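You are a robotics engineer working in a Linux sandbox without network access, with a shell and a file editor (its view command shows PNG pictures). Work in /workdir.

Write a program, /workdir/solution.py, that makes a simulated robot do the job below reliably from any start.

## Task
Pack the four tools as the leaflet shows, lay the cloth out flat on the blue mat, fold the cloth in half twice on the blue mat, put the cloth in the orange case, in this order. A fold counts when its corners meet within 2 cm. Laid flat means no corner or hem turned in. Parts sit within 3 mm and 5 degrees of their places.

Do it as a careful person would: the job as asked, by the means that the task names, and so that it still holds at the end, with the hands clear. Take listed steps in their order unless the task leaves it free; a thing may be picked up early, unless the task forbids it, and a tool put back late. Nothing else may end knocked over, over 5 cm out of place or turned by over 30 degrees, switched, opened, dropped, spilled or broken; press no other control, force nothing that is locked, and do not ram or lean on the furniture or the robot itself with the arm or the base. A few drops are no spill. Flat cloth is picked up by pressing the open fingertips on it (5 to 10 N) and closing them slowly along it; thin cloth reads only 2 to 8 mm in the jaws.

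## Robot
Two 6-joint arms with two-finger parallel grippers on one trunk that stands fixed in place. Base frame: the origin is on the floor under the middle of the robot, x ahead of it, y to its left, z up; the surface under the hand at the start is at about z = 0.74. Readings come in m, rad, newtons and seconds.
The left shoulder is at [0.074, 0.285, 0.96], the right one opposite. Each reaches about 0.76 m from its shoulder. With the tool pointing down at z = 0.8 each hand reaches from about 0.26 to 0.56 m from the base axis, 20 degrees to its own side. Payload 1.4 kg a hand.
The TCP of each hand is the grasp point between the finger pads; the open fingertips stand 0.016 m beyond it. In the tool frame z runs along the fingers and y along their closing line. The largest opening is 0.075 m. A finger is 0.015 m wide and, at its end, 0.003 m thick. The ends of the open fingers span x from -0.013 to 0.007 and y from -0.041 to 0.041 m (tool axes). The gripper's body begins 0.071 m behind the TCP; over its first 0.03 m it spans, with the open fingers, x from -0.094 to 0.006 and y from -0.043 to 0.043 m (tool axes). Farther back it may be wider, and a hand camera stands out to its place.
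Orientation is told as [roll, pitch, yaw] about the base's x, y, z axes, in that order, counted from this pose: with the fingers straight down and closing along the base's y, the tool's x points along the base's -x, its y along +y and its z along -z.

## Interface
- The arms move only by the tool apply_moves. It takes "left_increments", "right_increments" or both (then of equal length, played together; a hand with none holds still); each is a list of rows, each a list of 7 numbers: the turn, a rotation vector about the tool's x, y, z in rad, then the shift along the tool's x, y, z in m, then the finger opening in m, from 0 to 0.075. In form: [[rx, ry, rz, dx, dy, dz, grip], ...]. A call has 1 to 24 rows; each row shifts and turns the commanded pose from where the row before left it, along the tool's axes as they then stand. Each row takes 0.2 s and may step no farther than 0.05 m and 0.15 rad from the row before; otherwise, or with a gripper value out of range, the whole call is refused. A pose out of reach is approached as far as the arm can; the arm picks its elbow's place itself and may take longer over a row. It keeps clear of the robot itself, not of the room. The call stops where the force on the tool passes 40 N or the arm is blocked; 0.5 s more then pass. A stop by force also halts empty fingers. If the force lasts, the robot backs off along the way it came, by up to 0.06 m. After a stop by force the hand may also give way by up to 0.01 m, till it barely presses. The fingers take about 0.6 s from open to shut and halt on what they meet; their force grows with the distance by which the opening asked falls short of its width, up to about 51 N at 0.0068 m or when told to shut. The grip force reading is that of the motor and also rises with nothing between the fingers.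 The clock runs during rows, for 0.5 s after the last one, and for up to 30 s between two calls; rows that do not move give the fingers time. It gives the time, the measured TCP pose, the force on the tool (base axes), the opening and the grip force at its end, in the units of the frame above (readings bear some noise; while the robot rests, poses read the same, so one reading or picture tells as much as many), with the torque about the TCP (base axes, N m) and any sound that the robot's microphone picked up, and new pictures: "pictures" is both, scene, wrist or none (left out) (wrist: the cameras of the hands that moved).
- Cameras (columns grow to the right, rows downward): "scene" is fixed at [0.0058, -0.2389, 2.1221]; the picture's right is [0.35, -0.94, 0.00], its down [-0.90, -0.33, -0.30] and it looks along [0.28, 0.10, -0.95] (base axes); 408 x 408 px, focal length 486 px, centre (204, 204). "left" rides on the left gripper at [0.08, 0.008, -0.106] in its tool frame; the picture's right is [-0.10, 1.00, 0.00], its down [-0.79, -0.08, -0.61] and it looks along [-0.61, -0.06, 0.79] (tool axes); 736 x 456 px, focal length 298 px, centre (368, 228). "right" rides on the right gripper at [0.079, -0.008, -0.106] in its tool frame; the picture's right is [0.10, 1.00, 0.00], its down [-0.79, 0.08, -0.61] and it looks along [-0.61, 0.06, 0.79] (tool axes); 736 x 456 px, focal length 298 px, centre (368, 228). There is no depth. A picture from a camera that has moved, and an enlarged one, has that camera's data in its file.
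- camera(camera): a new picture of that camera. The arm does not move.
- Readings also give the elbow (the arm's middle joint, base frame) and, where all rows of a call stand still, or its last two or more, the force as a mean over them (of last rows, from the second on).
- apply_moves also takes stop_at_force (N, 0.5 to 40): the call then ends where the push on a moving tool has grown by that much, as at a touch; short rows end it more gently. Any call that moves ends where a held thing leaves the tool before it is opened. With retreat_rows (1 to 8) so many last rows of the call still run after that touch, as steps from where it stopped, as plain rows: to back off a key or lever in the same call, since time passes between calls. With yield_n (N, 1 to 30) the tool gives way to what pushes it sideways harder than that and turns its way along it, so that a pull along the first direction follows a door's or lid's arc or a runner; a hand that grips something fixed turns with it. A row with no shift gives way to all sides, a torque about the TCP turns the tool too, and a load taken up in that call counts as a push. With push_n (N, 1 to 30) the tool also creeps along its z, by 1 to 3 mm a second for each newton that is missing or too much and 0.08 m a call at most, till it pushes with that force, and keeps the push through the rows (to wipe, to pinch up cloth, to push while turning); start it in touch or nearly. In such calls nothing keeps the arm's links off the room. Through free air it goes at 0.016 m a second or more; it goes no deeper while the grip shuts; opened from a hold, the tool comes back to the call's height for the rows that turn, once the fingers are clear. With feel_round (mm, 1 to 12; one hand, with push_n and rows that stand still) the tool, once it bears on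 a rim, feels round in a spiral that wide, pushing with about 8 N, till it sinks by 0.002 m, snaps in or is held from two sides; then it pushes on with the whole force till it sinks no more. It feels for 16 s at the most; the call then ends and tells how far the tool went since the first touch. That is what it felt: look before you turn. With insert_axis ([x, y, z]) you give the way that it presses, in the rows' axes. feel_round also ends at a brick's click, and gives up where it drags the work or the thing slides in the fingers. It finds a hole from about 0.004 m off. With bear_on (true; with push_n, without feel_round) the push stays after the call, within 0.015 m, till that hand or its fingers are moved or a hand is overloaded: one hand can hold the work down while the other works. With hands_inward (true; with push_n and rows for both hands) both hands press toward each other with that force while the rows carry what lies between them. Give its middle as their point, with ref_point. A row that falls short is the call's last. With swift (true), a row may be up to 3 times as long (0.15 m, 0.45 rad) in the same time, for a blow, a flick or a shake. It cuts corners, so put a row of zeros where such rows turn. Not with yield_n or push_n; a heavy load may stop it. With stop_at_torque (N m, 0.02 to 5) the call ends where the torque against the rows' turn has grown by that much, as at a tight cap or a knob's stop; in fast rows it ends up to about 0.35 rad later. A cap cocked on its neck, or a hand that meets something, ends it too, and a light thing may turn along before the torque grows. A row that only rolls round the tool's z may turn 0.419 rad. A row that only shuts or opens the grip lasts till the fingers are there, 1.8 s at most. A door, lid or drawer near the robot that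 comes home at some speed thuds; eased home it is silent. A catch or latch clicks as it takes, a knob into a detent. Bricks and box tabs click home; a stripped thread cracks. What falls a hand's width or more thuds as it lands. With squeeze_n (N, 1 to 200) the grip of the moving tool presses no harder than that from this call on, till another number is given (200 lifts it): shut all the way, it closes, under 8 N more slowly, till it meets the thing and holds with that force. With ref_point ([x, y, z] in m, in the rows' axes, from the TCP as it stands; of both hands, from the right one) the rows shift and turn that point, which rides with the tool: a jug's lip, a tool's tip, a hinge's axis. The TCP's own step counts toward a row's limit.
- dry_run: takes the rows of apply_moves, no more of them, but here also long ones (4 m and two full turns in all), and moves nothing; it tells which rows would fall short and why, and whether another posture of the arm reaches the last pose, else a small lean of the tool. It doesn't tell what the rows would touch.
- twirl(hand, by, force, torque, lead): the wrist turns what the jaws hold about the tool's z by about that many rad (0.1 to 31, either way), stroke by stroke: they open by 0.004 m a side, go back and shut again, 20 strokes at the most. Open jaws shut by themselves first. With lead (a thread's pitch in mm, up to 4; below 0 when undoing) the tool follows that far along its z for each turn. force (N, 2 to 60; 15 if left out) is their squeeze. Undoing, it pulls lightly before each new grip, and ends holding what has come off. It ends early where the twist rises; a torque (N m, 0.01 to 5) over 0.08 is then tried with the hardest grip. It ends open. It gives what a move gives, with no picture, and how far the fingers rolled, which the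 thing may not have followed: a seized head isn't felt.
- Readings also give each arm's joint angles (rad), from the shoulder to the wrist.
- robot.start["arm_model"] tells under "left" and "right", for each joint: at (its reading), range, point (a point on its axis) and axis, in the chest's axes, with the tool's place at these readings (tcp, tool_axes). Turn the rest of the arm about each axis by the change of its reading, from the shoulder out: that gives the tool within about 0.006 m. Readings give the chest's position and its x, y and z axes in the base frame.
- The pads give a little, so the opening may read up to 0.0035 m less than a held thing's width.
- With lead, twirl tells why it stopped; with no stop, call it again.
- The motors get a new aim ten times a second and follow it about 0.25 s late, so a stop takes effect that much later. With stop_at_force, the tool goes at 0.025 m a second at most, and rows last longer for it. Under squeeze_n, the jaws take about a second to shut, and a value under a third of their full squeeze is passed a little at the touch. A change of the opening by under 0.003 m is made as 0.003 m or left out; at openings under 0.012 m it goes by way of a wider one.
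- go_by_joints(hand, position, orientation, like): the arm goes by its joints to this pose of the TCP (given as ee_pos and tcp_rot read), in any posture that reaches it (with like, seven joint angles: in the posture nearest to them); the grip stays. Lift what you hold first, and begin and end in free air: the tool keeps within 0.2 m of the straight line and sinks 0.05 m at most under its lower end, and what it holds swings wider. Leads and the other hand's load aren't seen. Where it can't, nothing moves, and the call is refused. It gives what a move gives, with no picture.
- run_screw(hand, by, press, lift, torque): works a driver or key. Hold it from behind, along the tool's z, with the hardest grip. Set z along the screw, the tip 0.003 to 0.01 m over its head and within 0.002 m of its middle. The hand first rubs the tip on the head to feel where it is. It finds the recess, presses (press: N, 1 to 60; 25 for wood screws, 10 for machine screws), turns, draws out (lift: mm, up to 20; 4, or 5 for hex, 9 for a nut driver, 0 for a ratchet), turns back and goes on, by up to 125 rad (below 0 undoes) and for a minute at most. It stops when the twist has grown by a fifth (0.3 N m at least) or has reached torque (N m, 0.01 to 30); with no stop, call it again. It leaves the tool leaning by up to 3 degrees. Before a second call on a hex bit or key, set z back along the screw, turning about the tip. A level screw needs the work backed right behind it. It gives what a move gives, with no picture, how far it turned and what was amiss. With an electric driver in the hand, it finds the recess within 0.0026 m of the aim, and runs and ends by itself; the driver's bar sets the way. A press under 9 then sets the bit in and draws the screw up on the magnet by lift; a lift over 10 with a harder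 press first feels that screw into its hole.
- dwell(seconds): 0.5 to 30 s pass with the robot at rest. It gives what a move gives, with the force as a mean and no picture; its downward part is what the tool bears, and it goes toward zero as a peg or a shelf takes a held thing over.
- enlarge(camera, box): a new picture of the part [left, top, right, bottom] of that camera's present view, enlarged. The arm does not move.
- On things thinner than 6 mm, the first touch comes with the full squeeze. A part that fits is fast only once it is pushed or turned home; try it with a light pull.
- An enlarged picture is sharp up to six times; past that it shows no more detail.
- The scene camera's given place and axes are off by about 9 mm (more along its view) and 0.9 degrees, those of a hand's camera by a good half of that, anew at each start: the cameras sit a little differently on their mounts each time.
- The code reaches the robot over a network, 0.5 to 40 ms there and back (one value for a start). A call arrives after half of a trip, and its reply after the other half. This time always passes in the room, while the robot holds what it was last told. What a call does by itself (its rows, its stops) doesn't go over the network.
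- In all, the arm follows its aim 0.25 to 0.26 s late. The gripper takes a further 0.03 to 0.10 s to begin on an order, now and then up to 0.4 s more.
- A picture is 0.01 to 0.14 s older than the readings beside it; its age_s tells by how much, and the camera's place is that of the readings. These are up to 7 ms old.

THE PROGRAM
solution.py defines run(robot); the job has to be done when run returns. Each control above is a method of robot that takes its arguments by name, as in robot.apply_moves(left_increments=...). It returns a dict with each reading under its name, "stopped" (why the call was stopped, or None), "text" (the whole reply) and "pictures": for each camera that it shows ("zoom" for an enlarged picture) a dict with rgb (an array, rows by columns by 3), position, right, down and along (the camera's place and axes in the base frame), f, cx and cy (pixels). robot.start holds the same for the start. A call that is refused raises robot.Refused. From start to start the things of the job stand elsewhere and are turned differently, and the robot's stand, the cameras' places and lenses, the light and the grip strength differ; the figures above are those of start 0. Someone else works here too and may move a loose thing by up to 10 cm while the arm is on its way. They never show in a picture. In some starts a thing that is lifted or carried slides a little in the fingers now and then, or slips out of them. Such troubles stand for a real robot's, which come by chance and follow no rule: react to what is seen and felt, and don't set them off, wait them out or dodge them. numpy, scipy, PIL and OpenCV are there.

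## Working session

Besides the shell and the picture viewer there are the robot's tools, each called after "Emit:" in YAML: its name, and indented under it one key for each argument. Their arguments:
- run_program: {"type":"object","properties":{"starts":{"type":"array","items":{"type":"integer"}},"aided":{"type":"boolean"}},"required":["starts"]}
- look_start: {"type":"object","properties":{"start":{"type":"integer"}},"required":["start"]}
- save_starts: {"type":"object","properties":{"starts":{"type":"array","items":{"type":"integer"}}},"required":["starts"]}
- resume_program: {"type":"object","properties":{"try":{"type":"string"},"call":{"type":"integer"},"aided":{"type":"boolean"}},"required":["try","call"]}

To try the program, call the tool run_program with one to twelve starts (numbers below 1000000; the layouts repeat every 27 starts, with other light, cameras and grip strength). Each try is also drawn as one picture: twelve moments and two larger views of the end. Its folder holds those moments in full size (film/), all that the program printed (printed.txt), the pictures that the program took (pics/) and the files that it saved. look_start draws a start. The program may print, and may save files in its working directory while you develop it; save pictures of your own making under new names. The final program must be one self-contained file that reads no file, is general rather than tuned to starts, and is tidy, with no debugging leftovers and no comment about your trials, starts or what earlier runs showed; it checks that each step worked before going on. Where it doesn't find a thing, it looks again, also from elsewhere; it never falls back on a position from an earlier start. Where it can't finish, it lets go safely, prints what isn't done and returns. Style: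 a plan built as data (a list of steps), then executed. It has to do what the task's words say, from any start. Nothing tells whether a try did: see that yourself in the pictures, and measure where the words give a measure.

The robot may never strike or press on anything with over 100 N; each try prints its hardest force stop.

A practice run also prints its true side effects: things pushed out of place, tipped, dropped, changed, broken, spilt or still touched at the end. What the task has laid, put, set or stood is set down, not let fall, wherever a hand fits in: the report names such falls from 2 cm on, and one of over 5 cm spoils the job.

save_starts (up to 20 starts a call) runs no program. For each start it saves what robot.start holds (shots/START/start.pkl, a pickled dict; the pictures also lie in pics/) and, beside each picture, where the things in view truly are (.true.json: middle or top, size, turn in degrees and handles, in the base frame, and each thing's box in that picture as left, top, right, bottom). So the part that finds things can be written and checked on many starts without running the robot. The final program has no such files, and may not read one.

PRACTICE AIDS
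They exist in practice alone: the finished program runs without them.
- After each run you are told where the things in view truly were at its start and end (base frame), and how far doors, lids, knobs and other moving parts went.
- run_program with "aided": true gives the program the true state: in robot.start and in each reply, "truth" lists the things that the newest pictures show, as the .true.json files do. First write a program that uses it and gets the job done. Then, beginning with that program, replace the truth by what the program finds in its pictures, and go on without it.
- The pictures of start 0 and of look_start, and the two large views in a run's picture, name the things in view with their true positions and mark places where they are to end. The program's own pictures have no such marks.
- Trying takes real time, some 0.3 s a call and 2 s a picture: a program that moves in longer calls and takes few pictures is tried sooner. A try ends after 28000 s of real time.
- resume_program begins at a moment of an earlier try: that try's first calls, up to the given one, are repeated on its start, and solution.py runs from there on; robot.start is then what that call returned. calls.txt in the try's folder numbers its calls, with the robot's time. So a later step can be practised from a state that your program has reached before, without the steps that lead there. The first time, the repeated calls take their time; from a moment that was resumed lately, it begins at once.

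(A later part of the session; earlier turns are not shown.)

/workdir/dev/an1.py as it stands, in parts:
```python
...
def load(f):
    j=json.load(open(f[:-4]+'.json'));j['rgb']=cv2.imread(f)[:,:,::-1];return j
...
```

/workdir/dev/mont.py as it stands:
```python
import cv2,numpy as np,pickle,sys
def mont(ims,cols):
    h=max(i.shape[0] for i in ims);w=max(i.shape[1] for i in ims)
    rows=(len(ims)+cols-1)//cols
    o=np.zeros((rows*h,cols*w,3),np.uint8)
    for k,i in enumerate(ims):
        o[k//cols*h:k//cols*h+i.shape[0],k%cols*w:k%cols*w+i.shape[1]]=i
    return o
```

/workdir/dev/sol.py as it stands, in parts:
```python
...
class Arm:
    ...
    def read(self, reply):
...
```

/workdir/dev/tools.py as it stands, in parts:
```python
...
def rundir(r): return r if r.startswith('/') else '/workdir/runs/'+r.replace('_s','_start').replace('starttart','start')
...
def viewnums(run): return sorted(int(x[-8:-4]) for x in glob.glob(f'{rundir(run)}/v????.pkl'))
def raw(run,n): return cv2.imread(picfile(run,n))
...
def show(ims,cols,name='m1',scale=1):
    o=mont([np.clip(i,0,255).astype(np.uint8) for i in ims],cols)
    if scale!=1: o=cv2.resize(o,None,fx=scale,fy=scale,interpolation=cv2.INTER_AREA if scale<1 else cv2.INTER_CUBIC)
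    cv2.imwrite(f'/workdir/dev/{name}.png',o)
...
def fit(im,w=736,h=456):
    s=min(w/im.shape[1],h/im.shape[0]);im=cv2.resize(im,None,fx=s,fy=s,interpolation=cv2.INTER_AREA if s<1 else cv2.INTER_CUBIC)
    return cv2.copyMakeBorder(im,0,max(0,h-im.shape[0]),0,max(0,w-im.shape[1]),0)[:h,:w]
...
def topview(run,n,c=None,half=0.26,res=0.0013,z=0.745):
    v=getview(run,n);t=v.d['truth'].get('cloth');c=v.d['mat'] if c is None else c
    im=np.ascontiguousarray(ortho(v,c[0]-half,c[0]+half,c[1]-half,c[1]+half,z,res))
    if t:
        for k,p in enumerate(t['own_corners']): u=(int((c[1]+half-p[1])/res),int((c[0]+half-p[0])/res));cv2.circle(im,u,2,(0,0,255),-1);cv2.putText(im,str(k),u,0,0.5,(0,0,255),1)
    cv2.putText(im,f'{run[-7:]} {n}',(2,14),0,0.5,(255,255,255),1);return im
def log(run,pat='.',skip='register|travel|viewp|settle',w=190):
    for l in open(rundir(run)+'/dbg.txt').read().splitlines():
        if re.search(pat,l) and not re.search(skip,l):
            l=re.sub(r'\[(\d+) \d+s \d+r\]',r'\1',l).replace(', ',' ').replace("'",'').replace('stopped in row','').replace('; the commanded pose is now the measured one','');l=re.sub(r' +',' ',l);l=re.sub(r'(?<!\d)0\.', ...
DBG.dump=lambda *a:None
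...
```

View /workdir/dev/m1.png

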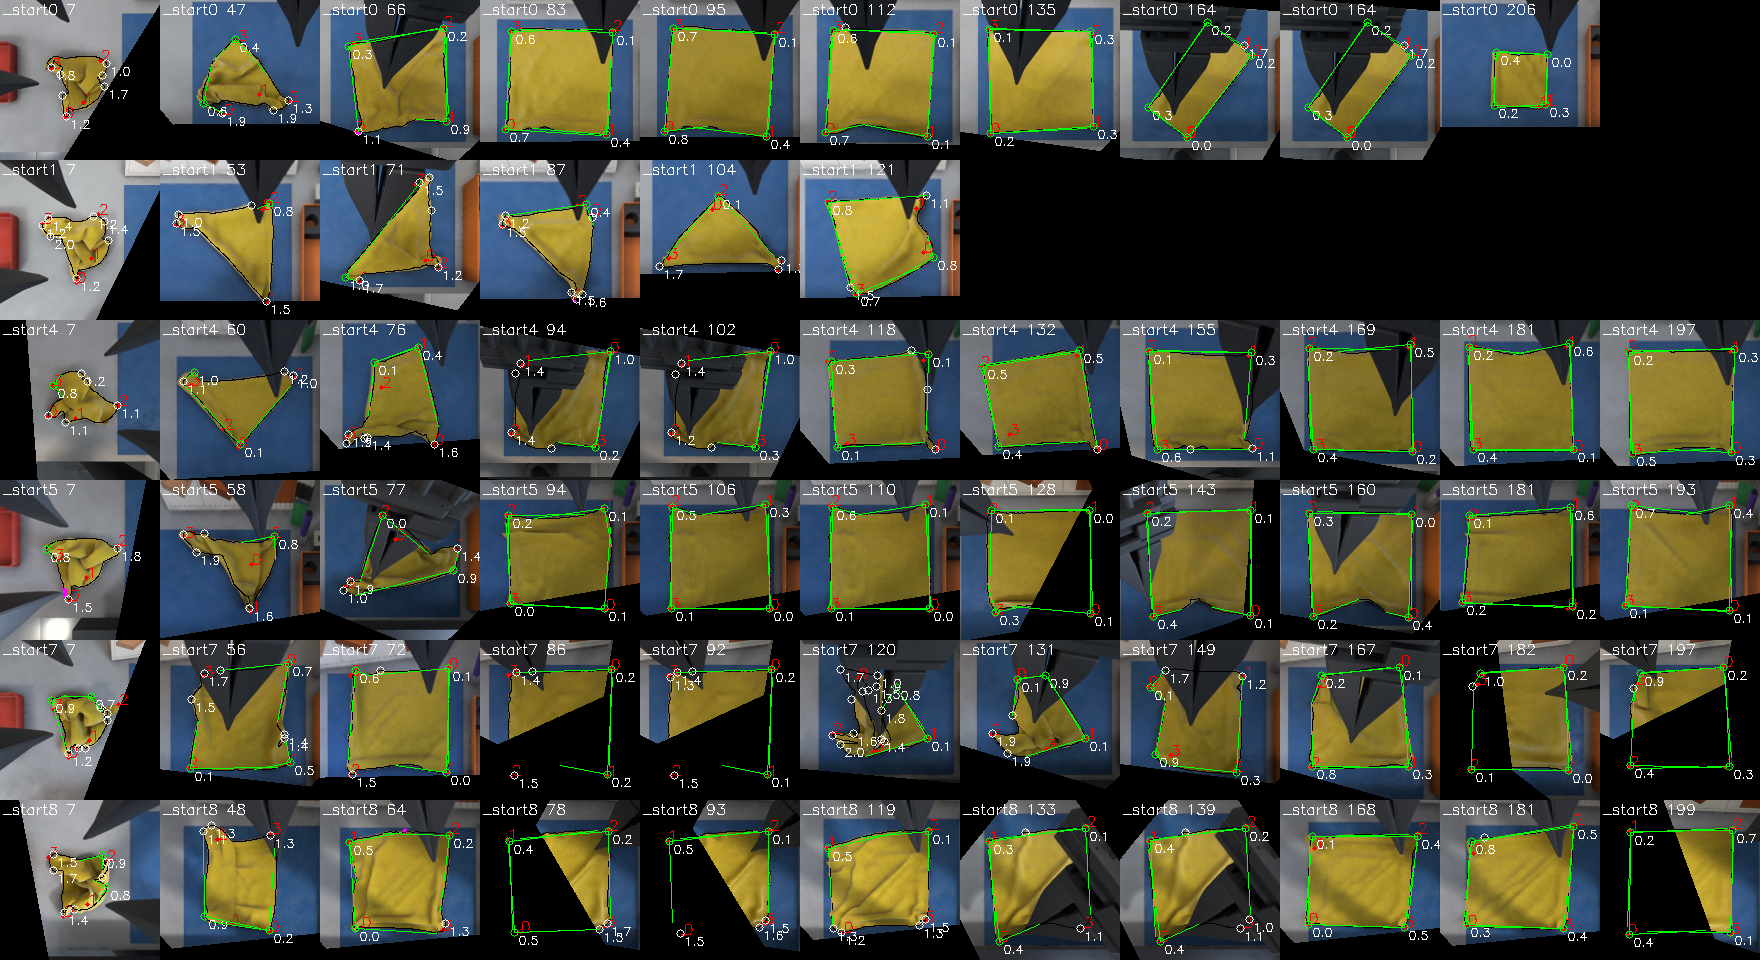

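View /workdir/dev/m2.png

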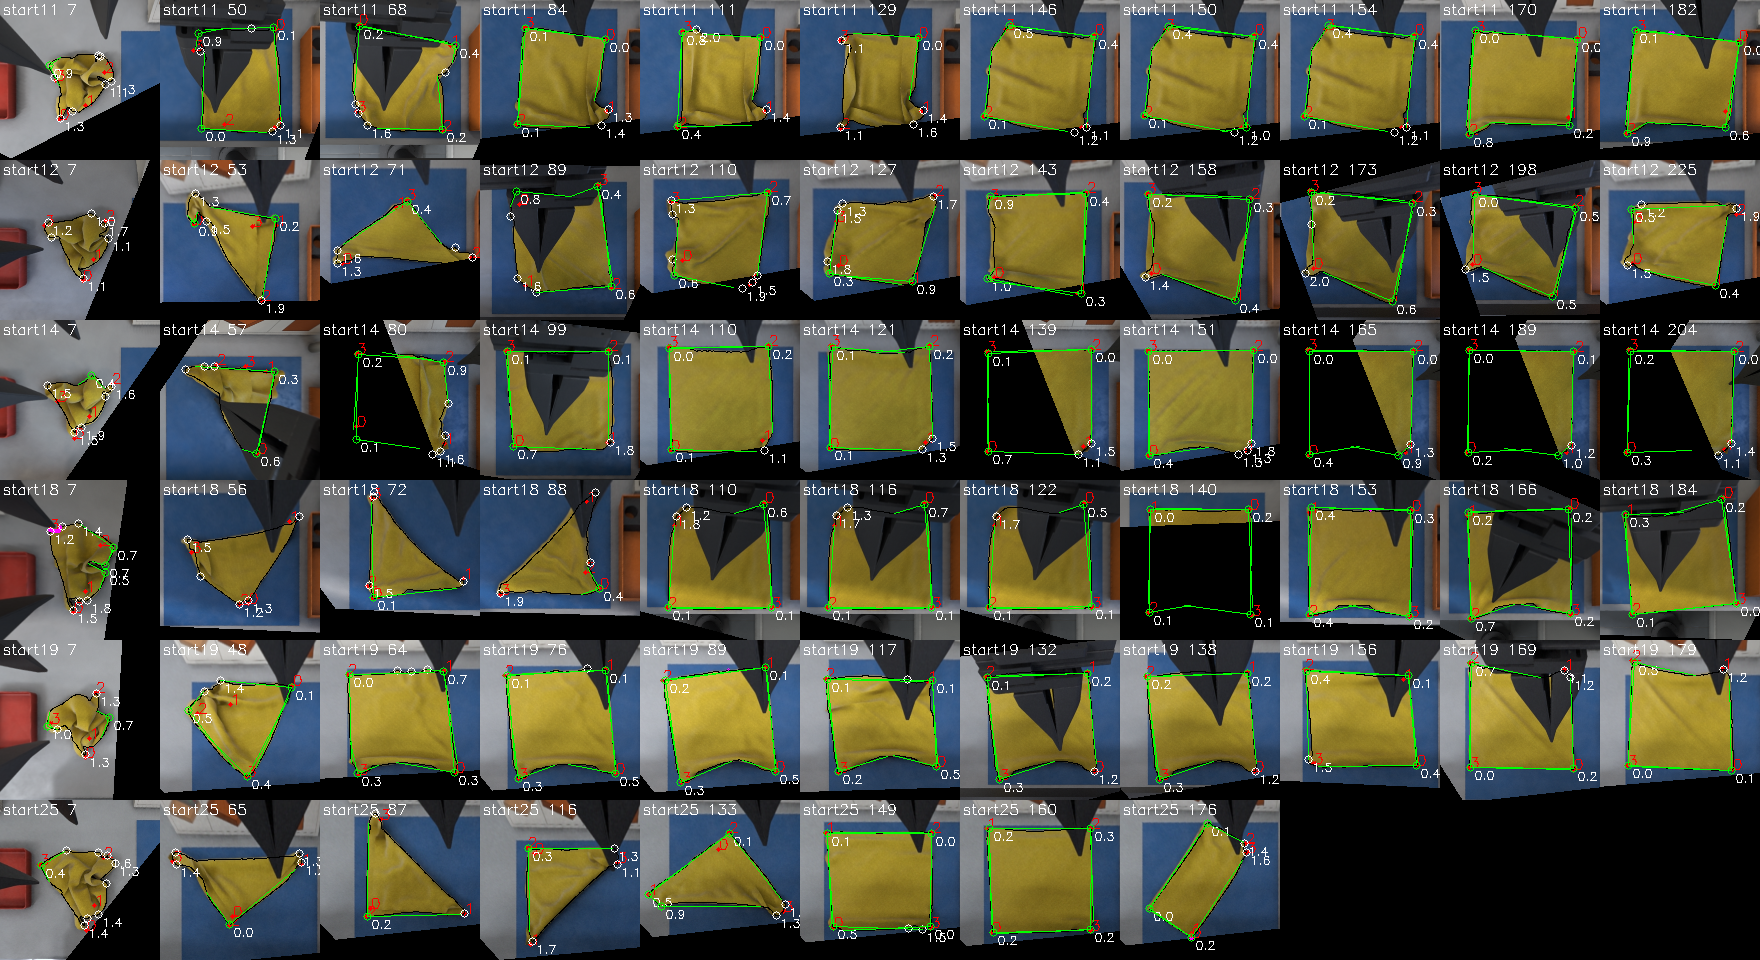

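```bash
cd /workdir/dev; python -c "
from tools import *
def both(r,s):
    d=pickle.load(open(f'{rundir(r)}/sheet{s:04d}.pkl','rb'));return d['views'][:2]
L=[('025_s19',64),('025_s19',89),('025_s18',140),('025_s18',153),('025_s5',128),('025_s5',143),('025_s14',139),('025_s14',151),('025_s0',83),('025_s0',135),('025_s4',155),('025_s4',181)]
show([topview(r,both(r,s)[0],c=pickle.load(open(f'{rundir(r)}/sheet{s:04d}.pkl','rb'))['rim'].mean(0),half=0.2,res=0.001) for r,s in L],4)
"
```

```text
(no output)
```

View /workdir/dev/m1.png

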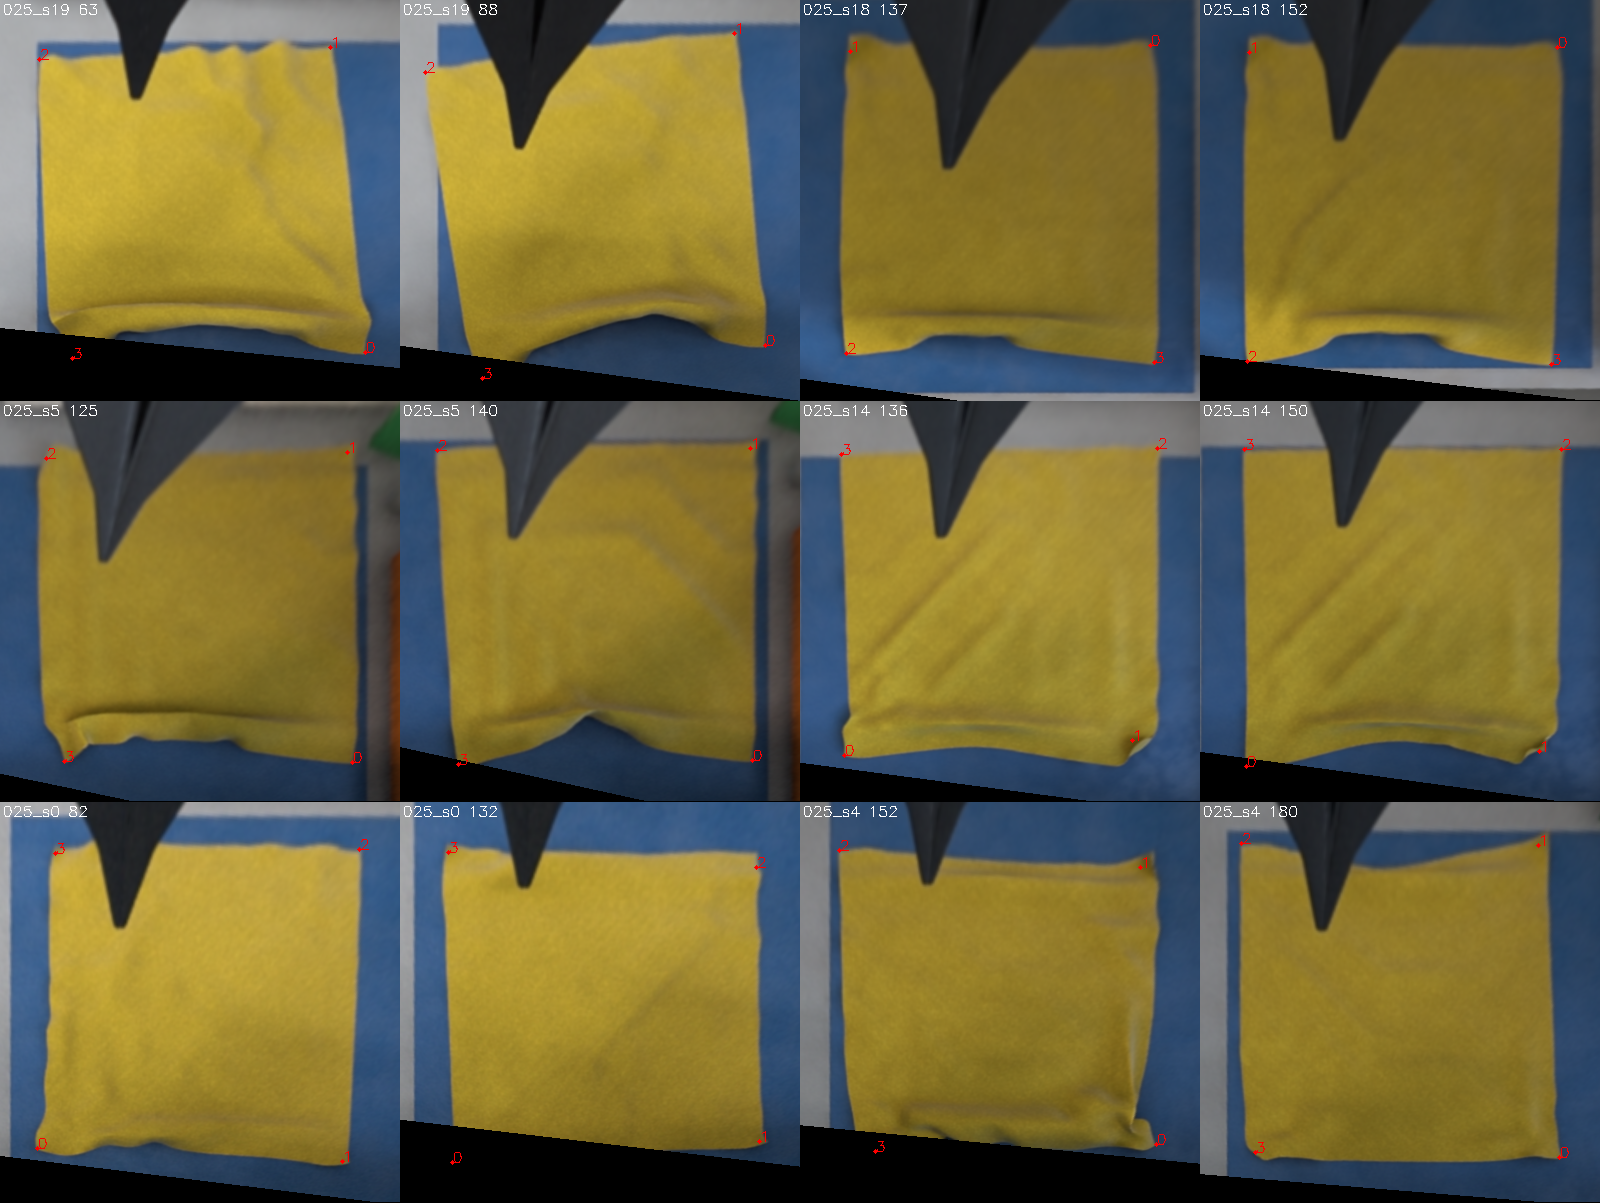

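```bash
cd /workdir/dev; python - <<'E'
from tools import *
def seg(r,a,b,w=230):
    print('---',r)
    for l in open(rundir(r)+'/dbg.txt').read().splitlines():
        m=re.match(r'\[(\d+) \d+s \d+r\] (.*)',l)
        if m and a<=int(m[1])<=b and not re.match('register|viewp|settle',m[2]):
            print(m[1],re.sub(r'(?<!\d)0\.','.',re.sub(' +',' ',m[2].replace(', ',' ').replace("'",'')))[:w])
seg('025_s19',65,75);seg('025_s8',94,118);seg('025_s1',122,138);seg('025_s18',89,105)
E
cat >> tools.py <<'E'
def seg(r,a,b,w=200,skip='register|viewp|settle|travel'):
    print('---',r)
    for l in open(rundir(r)+'/dbg.txt').read().splitlines():
        m=re.match(r'\[(\d+) \d+s \d+r\] (.*)',l)
        if m and a<=int(m[1])<=b and not re.match(skip,m[2]):
            print(m[1],re.sub(r'(?<!\d)0\.','.',re.sub(' +',' ',m[2].replace(', ',' ').replace("'",'')))[:w])
E
```

```text
--- 025_s19
65 checkpoint 65 sheet_views trailing
65 flat? [.314 .318] [10 2 37 22] [28 10 20 6] .912 -.002 .04
65 plan [[-90.0 .0] [-90.0 .0]] .52 1.65
65 travel [left right] .0 .004 .016
69 pressed {left: [-.0 .0 2.0] right: [-2.0 -.0 1.0]}
70 !! left hand out of reach approached as far as the arm can: row 6 (row 6: the arm would meet the robots body; short by .009 m and .0 rad) right hand out of reach approached as far as the arm can: row 6 (row 6: the arm would meet t
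70 stroke .049 [.025 .032]
71 !! left hand out of reach approached as far as the arm can: row 1 (row 1: the arm would meet the robots body; short by .007 m and .017 rad) right hand out of reach approached as far as the arm can: row 1 (row 1: the arm would meet
71 stroke .049 [.025 .032]
72 !! left hand out of reach approached as far as the arm can: row 1 (row 1: the arm would meet the robots body; short by .008 m and .017 rad) right hand out of reach approached as far as the arm can: row 1 (row 1: the arm would meet
72 stroke .049 [.025 .032]
73 cloth stroked [[235 -212 743] [547 -183 745] [528 119 742] [219 77 748]] .91 .765
73 travel [left right] .0 .004 .017
--- 025_s8
94 checkpoint 94 sheet_views trailing
94 flat? [.298 .307] [12 7 12 18] [ 8 20 13 34] .882 -.017 .06
94 plan [[-264.0 .0] [-84.0 .0]] .0 .0
94 edge [[.525 -.151] [.494 .145]] 1.0
94 plan [[-264.0 .0] [-84.0 .0]] .0 .0
94 travel [right left] .0 .001 .016
98 pressed {right: [-47.0 -24.0 -1.0] left: [-25.0 6.0 -3.0]}
99 shut {right: (.0 [-14.0 -19.0 -5.0]) left: (.0 [-8.0 7.0 -5.0])}
100 PINCH .04 {right: (.0 [96.0 .0] [.495 -.14]) left: (.0 [-84.0 .0] [.468 .128])}
100 plan [[-264.0 .0] [-84.0 .0]] .0 .0
100 travel [right left] .0 .004 .001
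104 pressed {right: [-45.0 -23.0 -.0] left: [-29.0 7.0 -2.0]}
105 shut {right: (.0 [-8.0 -18.0 -5.0]) left: (.0 [-8.0 8.0 -5.0])}
106 PINCH .048 {right: (.0 [96.0 .0] [.491 -.141]) left: (.0 [-84.0 .0] [.464 .128])}
106 plan [[-264.0 .0] [-84.0 .0]] .0 .0
106 travel [right left] .0 .004 .001
110 pressed {right: [-42.0 -22.0 -.0] left: [-27.0 9.0 -2.0]}
111 shut {right: (.0 [-5.0 -18.0 -5.0]) left: (.0022 [-7.0 10.0 -5.0])}
112 PINCH .058 {right: (.0 [96.0 .0] [.486 -.141]) left: (.0019 [-84.0 .0] [.459 .127])}
112 TROUBLE the cloth could not be pinched [lay_by_edge:1423 take_cloth:1177]
115 travel [left right] .0 .004 .001
116 !! STOP stopped in row 3 (right hand): the held thing left the tool; the commanded pose is now the measured one
116 travel [left right] .0 .004 .021
--- 025_s1
122 checkpoint 122 sheet_views trailing
122 flat? [.287 .302] [11 43 56 39] [ 5 4 51 76] .704 -.023 .08
122 plan [[50.0 8.0] [6.0 -18.0]] .31 1.58
122 edge [[.536 .194] [.263 .109]] -1.0
122 plan [[50.0 8.0] [6.0 -18.0]] .31 1.58
122 travel [left right] .52 -.004 .01
126 pressed {left: [-3.0 -2.0 .0] right: [4.0 -1.0 2.0]}
127 shut {left: (.0018 [-8.0 1.0 .0]) right: (.0052 [1.0 8.0 2.0])}
128 !! left hand out of reach approached as far as the arm can: row 1 (row 1: the arm would meet the other arm; short by .005 m and .017 rad)
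129 !! left hand out of reach approached as far as the arm can: row 1 (row 1: the arm would meet the other arm; short by .006 m and .035 rad) right hand out of reach approached as far as the arm can: row 1 (row 1: the arm would meet t
130 !! left hand out of reach approached as far as the arm can: row 1 (row 1: the arm would meet the other arm; short by .006 m and .035 rad) right hand out of reach approached as far as the arm can: row 1 (row 1: the arm would meet t
130 TROUBLE the arms were stopped on their way [lay_by_edge:1423 take_cloth:1171 shift:856 carry:851]
136 !! right hand out of reach approached as far as the arm can: row 2 (row 2: the arm would meet the other arm; short by .005 m and .035 rad)
137 !! right hand out of reach approached as far as the arm can: row 1 (row 1: the arm would meet the other arm; short by .022 m and .105 rad)
138 !! right hand out of reach approached as far as the arm can: row 1 (row 1: the arm would meet the other arm; short by .022 m and .105 rad)
138 Traceback (most recent call last):
--- 025_s18
89 checkpoint 89 sheet_views trailing
89 flat? [.307 .298] [174 175 14 34] [ 3 207 6 12] .437 -.035 .02
89 plan [[3.0 22.0] [-19.0 38.0]] .05 1.11
89 edge [[.32 -.11] [.608 -.101]] 1.0
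89 plan [[3.0 22.0] [-19.0 38.0]] .05 1.11
89 travel [right left] .41 -.0 .013
93 !! right hand out of reach approached as far as the arm can: row 9 (row 9: the arm would meet the robots body; short by .006 m and .017 rad)
93 pressed {right: [-1.0 -2.0 1.0] left: [-3.0 3.0 -2.0]}
94 !! right hand out of reach approached as far as the arm can: row 1 (row 1: the arm would meet the robots body; short by .005 m and .0 rad)
95 !! right hand out of reach approached as far as the arm can: row 1 (row 1: the arm would meet the robots body; short by .004 m and .0 rad)
96 !! right hand out of reach approached as far as the arm can: row 1 (row 1: the arm would meet the robots body; short by .004 m and .0 rad)
96 shut {right: (.0017 [.0 -22.0 1.0]) left: (.0017 [-11.0 -15.0 -3.0])}
97 !! right hand out of reach approached as far as the arm can: row 1 (row 1: the arm would meet the robots body; short by .003 m and .0 rad)
98 PINCH .04 {right: (.0017 [3.0 22.0] [.319 -.076]) left: (.0017 [-19.0 38.0] [.56 -.074])}
99 !! left hand out of reach approached as far as the arm can: row 3 (row 3: the arm cant take that pose from this posture; short by .01 m and .035 rad)
101 stretch .31 .282
101 cloth hung [[255 -93 1045] [238 213 1069] [244 216 808] [258 -68 781]] .1 1.083
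102 cloth laid [[531 -103 761] [531 203 794] [258 201 747] [252 -108 741]] .86 .806
102 plan [[73.0 1.0] [105.0 32.0]] .04 .71
105 cloth released [[572 -91 743] [505 179 770] [259 201 747] [257 -110 742]] .91 .773
105 travel [left right] .0 .004 .022
```

```bash
cd /workdir/dev; python - <<'E'
from tools import *
seg('025_s0',136,235,330)
E
```

```text
--- 025_s0
136 checkpoint 136 sheet_views trailing
136 flat? [.313 .315] [10 8 12 5] [12 4 6 16] .977 -.02 .01
136 FLAT
136 cloth flat [[228 176 749] [249 -131 754] [523 -128 743] [538 180 754]] .93 .757
136 plan [[-90.0 .0] [-270.0 .0]] .0 -.0
143 pressed {left: [-.0 .0 .0] right: [-2.0 4.0 .0]}
144 !! STOP stopped in row 2 (left hand): the held thing left the tool; the commanded pose is now the measured one
145 shut {left: (.0061 [1.0 -1.0 -.0]) right: (.0004 [-1.0 3.0 .0])}
146 PINCH .04 {left: (.0015 [-90.0 .0] [.391 .165]) right: (.0001 [90.0 .0] [.393 -.114])}
146 plan [[-270.0 .0]] .0 -.0
152 pressed {right: [-1.0 2.0 .0]}
153 !! STOP stopped in row 2 (right hand): the held thing left the tool; the commanded pose is now the measured one
154 shut {right: (.0022 [-1.0 2.0 .0])}
155 PINCH .048 {right: (.0022 [90.0 .0] [.393 -.114])}
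156 cloth hung [[233 13 780] [481 -184 798] [476 -176 763] [241 28 787]] .11 .932
157 cloth laid [[224 50 750] [490 -120 755] [468 -145 754] [218 49 743]] .5 .765
159 cloth released [[224 50 752] [490 -119 755] [467 -147 749] [219 49 743]] .51 .758
164 cloth once [[224 50 752] [490 -119 755] [467 -147 749] [219 49 743]] .51 .758
165 checkpoint 165
165 plan [[56.0 28.0] [236.0 18.0]] .0 .11
172 pressed {right: [-2.0 -2.0 -.0] left: [-1.0 2.0 -1.0]}
173 !! STOP stopped in row 4 (left hand): the held thing left the tool; the commanded pose is now the measured one
174 shut {right: (.0 [.0 -1.0 -.0]) left: (.0018 [-7.0 5.0 -1.0])}
175 PINCH .04 {right: (.0 [56.0 28.0] [.348 -.051]) left: (.0018 [-124.0 18.0] [.432 .07])}
175 TROUBLE the cloth could not be pinched [take_cloth:1177]
179 plan [[56.0 49.0]] .04 .31
183 pressed {right: [-2.0 -2.0 1.0]}
184 stroke .024 [-.003]
185 cloth stroked [[228 41 749] [493 -96 754] [473 -130 745] [221 45 743]] .49 .769
186 plan [[55.0 33.0] [235.0 16.0]] .0 .11
193 pressed {right: [-5.0 -4.0 -.0] left: [-1.0 2.0 -.0]}
194 shut {right: (.0018 [-4.0 -3.0 -.0]) left: (.002 [-3.0 3.0 -1.0])}
195 PINCH .04 {right: (.0018 [55.0 33.0] [.35 -.049]) left: (.002 [-125.0 16.0] [.431 .07])}
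196 edge yellow .0
197 checkpoint 197
198 cloth hung [[221 -86 781] [268 -74 779] [264 -98 780] [251 -90 784]] .08 .938
199 cloth laid [[288 -84 754] [297 -80 743] [302 -101 743] [295 -91 743]] .24 .775
203 cloth released [[297 -90 754] [297 -80 743] [301 -101 743] [296 -91 743]] .26 .764
206 cloth twice [[297 -90 754] [297 -80 743] [301 -101 743] [296 -91 743]] .26 .764
207 checkpoint 207
208 plan [[88.0 .0]] .0 .0
213 pressed {right: [-2.0 -1.0 1.0]}
214 shut {right: (.0092 [12.0 .0 2.0])}
215 PINCH .052 {right: (.0027 [88.0 .0] [.438 -.025])}
219 cloth packet hung [[358 -110 830] [366 -64 787] [365 -76 780] [349 -72 786]] .08 .959
223 cloth in case [[242 -279 745] [328 -248 745] [312 -242 745] [301 -251 746]] .21 .784
225 cloth stowed [[240 -280 745] [326 -250 745] [312 -242 745] [300 -252 746]] .24 .778
229 !! left hand out of reach approached as far as the arm can: row 3 (row 3: joint 4 at its end (1 is at the shoulder); short by .015 m and .0 rad)
229 short test [ .0005 -.0004 .1053]
230 short test [ .0034 .0017 -.0093]
```

```bash
cd /workdir/dev; python - <<'E'
from tools import *
r='025_s0';print([n for n in viewnums(r) if n>135]);r='025_s25';print([n for n in viewnums(r) if n>160]);seg(r,161,230,150)
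E
sed -n 228,232p ../runs/025_start0/calls.txt | cut -c1-300
```

```text
[138, 139, 148, 161, 162, 164, 167, 168, 176, 186, 188, 189, 196, 200, 201, 205, 206, 210, 216, 219, 220, 223, 227]
[163, 164, 175, 176, 179, 180, 187, 197, 199, 200, 207, 209, 210, 219, 221, 222]
--- 025_s25
161 checkpoint 161 sheet_views trailing
161 flat? [.316 .315] [13 10 7 4] [ 7 6 13 11] 1.002 -.009 .02
161 FLAT
161 cloth flat [[236 137 745] [548 154 743] [548 -159 746] [243 -159 747]] .96 .755
161 plan [[-89.0 .0] [-269.0 .0]] .0 .0
167 pressed {left: [-2.0 -.0 1.0] right: [-2.0 -.0 1.0]}
168 shut {left: (.0019 [-2.0 .0 1.0]) right: (.0065 [1.0 -.0 1.0])}
169 PINCH .04 {left: (.0019 [-89.0 .0] [.397 .134]) right: (.0061 [91.0 .0] [.402 -.145])}
170 cloth hung [[233 -17 785] [235 -14 786] [497 -187 799] [479 -190 792]] .11 .939
171 cloth laid [[211 14 743] [224 15 743] [494 -148 743] [467 -149 753]] .49 .766
173 cloth released [[211 15 743] [224 15 743] [494 -148 743] [466 -151 751]] .51 .763
176 cloth once [[211 15 743] [224 15 743] [494 -148 743] [466 -151 751]] .51 .763
177 checkpoint 177
177 plan [[56.0 29.0] [236.0 21.0]] .03 .15
184 pressed {right: [-5.0 -4.0 .0] left: [-2.0 2.0 1.0]}
185 shut {right: (.0 [-5.0 -5.0 -.0]) left: (.0017 [-4.0 3.0 1.0])}
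186 PINCH .04 {right: (.0 [56.0 29.0] [.345 -.076]) left: (.0017 [-124.0 21.0] [.426 .044])}
186 TROUBLE the cloth could not be pinched [take_cloth:1177]
190 plan [[57.0 49.0]] .12 .4
194 pressed {right: [-4.0 -2.0 1.0]}
195 stroke .024 [-.004]
196 cloth stroked [[230 26 746] [227 22 743] [496 -134 743] [464 -132 751]] .46 .765
197 plan [[56.0 35.0] [237.0 18.0]] .0 .15
199 TROUBLE the cloth has been moved [take_cloth:1161]
200 plan [[59.0 49.0]] .3 .93
204 pressed {right: [-4.0 -2.0 1.0]}
205 stroke .024 [.001]
206 cloth stroked [[231 23 745] [230 19 743] [493 -134 743] [462 -131 750]] .44 .775
207 plan [[56.0 35.0] [237.0 18.0]] .0 .15
209 TROUBLE the cloth has been moved [take_cloth:1161]
210 plan [[59.0 50.0]] .35 1.13
214 pressed {right: [-5.0 -2.0 -.0]}
215 !! STOP stopped in row 5 (right hand): the force on the tool passed its limit at 44 N (the readings are from after the stop); the commanded pose is no
215 stroke .024 [.022]
216 !! STOP stopped in row 3 (right hand): the force on the tool passed its limit at 40 N (the readings are from after the stop); the commanded pose is no
216 stroke .024 [.017]
217 stroke .024 [-.023]
218 cloth stroked [[234 22 745] [229 19 743] [493 -134 743] [460 -128 749]] .44 .779
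219 plan [[56.0 35.0] [237.0 18.0]] .0 .15
221 TROUBLE the cloth has been moved [take_cloth:1161]
222 Traceback (most recent call last):
228 367.3 s apply_moves
229 368.4 s apply_moves
230 369.6 s apply_moves
```

```bash
cd /workdir/dev; python - <<'E'
from tools import *
for r,a,b in(('025_s1',30,122),('025_s18',30,89),('025_s25',40,134),('025_s12',30,72)): seg(r,a,b,130,'register|viewp|settle|travel|plan|press|shut|flat|check|cloth (laid|rel)|!!')
E
sed -n '143,146p;167,169p' ../runs/025_start0/calls.txt; sed -n '166,170p' ../runs/025_start25/calls.txt
```

```text
--- 025_s1
30 PINCH .04 {right: (.0018 [21.0 -17.0] [.309 .04])}
32 stretch .331 .306
32 cloth hung [[619 48 877] [574 -89 914] [585 97 789] [580 285 996]] .18 1.03
39 apex .307 [.496 .08 ] .1
44 PINCH .04 {right: (.0021 [-26.0 24.0] [.457 .075])}
46 stretch .295 .253
46 cloth hung [[235 -70 1055] [222 -72 802] [260 -89 1038] [264 199 1035]] .13 1.075
54 edge [[.255 -.071] [.546 -.078]] -1.0
60 PINCH .04 {left: (.0016 [31.0 -12.0] [.296 -.057]) right: (.0018 [22.0 20.0] [.522 -.054])}
62 stretch .282 .242
62 cloth hung [[611 -75 1055] [577 190 1014] [607 -78 1029] [616 -38 802]] .15 1.065
72 edge [[.269 -.092] [.54 -.066]] 1.0
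78 PINCH .04 {right: (.0018 [-9.0 3.0] [.282 -.065]) left: (.0018 [-23.0 19.0] [.513 -.046])}
80 stretch .279 .243
80 cloth hung [[236 -71 1057] [241 -28 776] [259 -31 1060] [240 181 1050]] .15 1.085
88 edge [[.477 .182] [.254 -.039]] -1.0
94 PINCH .04 {left: (.0018 [-136.0 -3.0] [.482 .127]) right: (.0023 [42.0 3.0] [.289 -.046])}
96 stretch .317 .3
97 stretch .355 .319
97 cloth hung [[648 59 908] [599 -116 1030] [633 70 866] [590 207 1000]] .15 1.067
105 edge [[.284 -.125] [.478 .064]] 1.0
111 PINCH .04 {right: (.0018 [44.0 6.0] [.298 -.072]) left: (.0016 [-136.0 7.0] [.448 .075])}
113 stretch .263 .258
114 stretch .313 .277
114 cloth hung [[258 -79 894] [288 -72 1036] [247 198 1057] [233 129 795]] .19 1.072
122 edge [[.536 .194] [.263 .109]] -1.0
--- 025_s18
36 apex .241 [.538 .028] .2
41 PINCH .04 {right: (.0 [148.0 -8.0] [.497 .038])}
46 PINCH .048 {right: (.0017 [145.0 -7.0] [.491 .037])}
48 stretch .323 .317
49 stretch .372 .345
49 cloth hung [[189 53 882] [266 -143 1047] [188 78 875] [228 196 1011]] .17 1.07
57 edge [[.333 .007] [.586 -.143]] -1.0
63 PINCH .04 {left: (.0024 [-33.0 12.0] [.357 .026]) right: (.0017 [-30.0 19.0] [.56 -.123])}
65 stretch .301 .26
65 cloth hung [[638 186 1019] [642 -90 1058] [649 199 1025] [691 187 796]] .14 1.084
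73 edge [[.601 .191] [.297 .19]] -1.0
79 PINCH .04 {left: (.0017 [-11.0 24.0] [.557 .174]) right: (.002 [-38.0 -18.0] [.327 .165])}
81 stretch .291 .251
81 cloth hung [[657 -92 1007] [675 -93 853] [648 -63 1008] [644 188 1064]] .2 1.084
89 edge [[.32 -.11] [.608 -.101]] 1.0
--- 025_s25
44 apex .278 [ .561 -.058] .0
49 PINCH .04 {right: (.0 [139.0 .0] [.528 -.046])}
54 PINCH .048 {right: (.0017 [139.0 .0] [.505 -.049])}
56 stretch .345 .335
57 stretch .39 .367
58 stretch .422 .381
58 cloth hung [[146 -10 960] [268 -209 1011] [185 -32 946] [266 202 1055]] .17 1.063
66 edge [[.326 .018] [.512 -.198]] -1.0
73 PINCH .04 {left: (.0 [-49.0 2.0] [.356 .026]) right: (.0019 [131.0 2.0] [.504 -.152])}
78 PINCH .048 {left: (.0021 [-49.0 3.0] [.359 .029])}
80 stretch .283 .241
80 cloth hung [[563 115 1045] [544 -147 1054] [562 131 1022] [593 96 787]] .14 1.065
88 edge [[.539 .12] [.259 .124]] 1.0
94 PINCH .04 {right: (.0 [27.0 23.0] [.495 .091]) left: (.0 [25.0 2.0] [.276 .097])}
101 PINCH .048 {right: (.0 [27.0 23.0] [.495 .091]) left: (.0 [29.0 2.0] [.278 .093])}
107 PINCH .058 {right: (.0019 [31.0 25.0] [.495 .091]) left: (.0023 [21.0 3.0] [.275 .088])}
109 stretch .28 .252
109 cloth hung [[243 104 1060] [217 122 793] [248 126 1035] [246 -134 1018]] .15 1.072
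117 edge [[.255 .115] [.486 -.14]] -1.0
123 PINCH .04 {left: (.0019 [-48.0 .0] [.305 .103]) right: (.0015 [132.0 .0] [.505 -.108])}
125 stretch .342 .333
126 stretch .388 .36
126 cloth hung [[616 10 920] [581 224 1026] [568 8 828] [544 -190 1032]] .19 1.067
134 edge [[.501 -.017] [.317 .224]] 1.0
--- 025_s12
34 apex .232 [.44 .041] .5
39 PINCH .04 {right: (.0 [130.0 11.0] [.409 .036])}
44 PINCH .048 {right: (.0019 [131.0 12.0] [.404 .035])}
46 stretch .255 .225
46 cloth hung [[205 161 1047] [245 -75 1016] [227 -31 812] [264 -6 1016]] .13 1.079
54 edge [[.496 .169] [.267 -.031]] -1.0
60 PINCH .04 {left: (.0022 [-139.0 -3.0] [.521 .159]) right: (.0019 [39.0 3.0] [.32 -.019])}
62 stretch .32 .316
63 stretch .371 .347
64 stretch .402 .37
64 cloth hung [[546 228 1029] [555 50 889] [559 -175 1015] [580 22 888]] .13 1.059
72 edge [[.458 .031] [.31 .241]] 1.0
143 239.4 s apply_moves
144 241.0 s apply_moves
145 243.6 s apply_moves
146 245.0 s apply_moves
167 280.1 s camera
168 280.2 s camera
169 281.1 s apply_moves
166 293.0 s apply_moves
167 294.4 s apply_moves
168 297.1 s apply_moves
169 298.5 s apply_moves
170 302.3 s apply_moves
```

```bash
cd /workdir/dev; python -c "
from tools import *
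L=[('025_s0',n) for n in (167,176,186,188,196,201,210,216,219,220,223,227)]
show([fit(raw(r,n),490,304) for r,n in L],4)
L=[('025_s25',n) for n in (179,180,187,197,199,200,207,221)]
show([fit(raw(r,n),490,304) for r,n in L],4,'m2')
"
```

```text
(no output)
```

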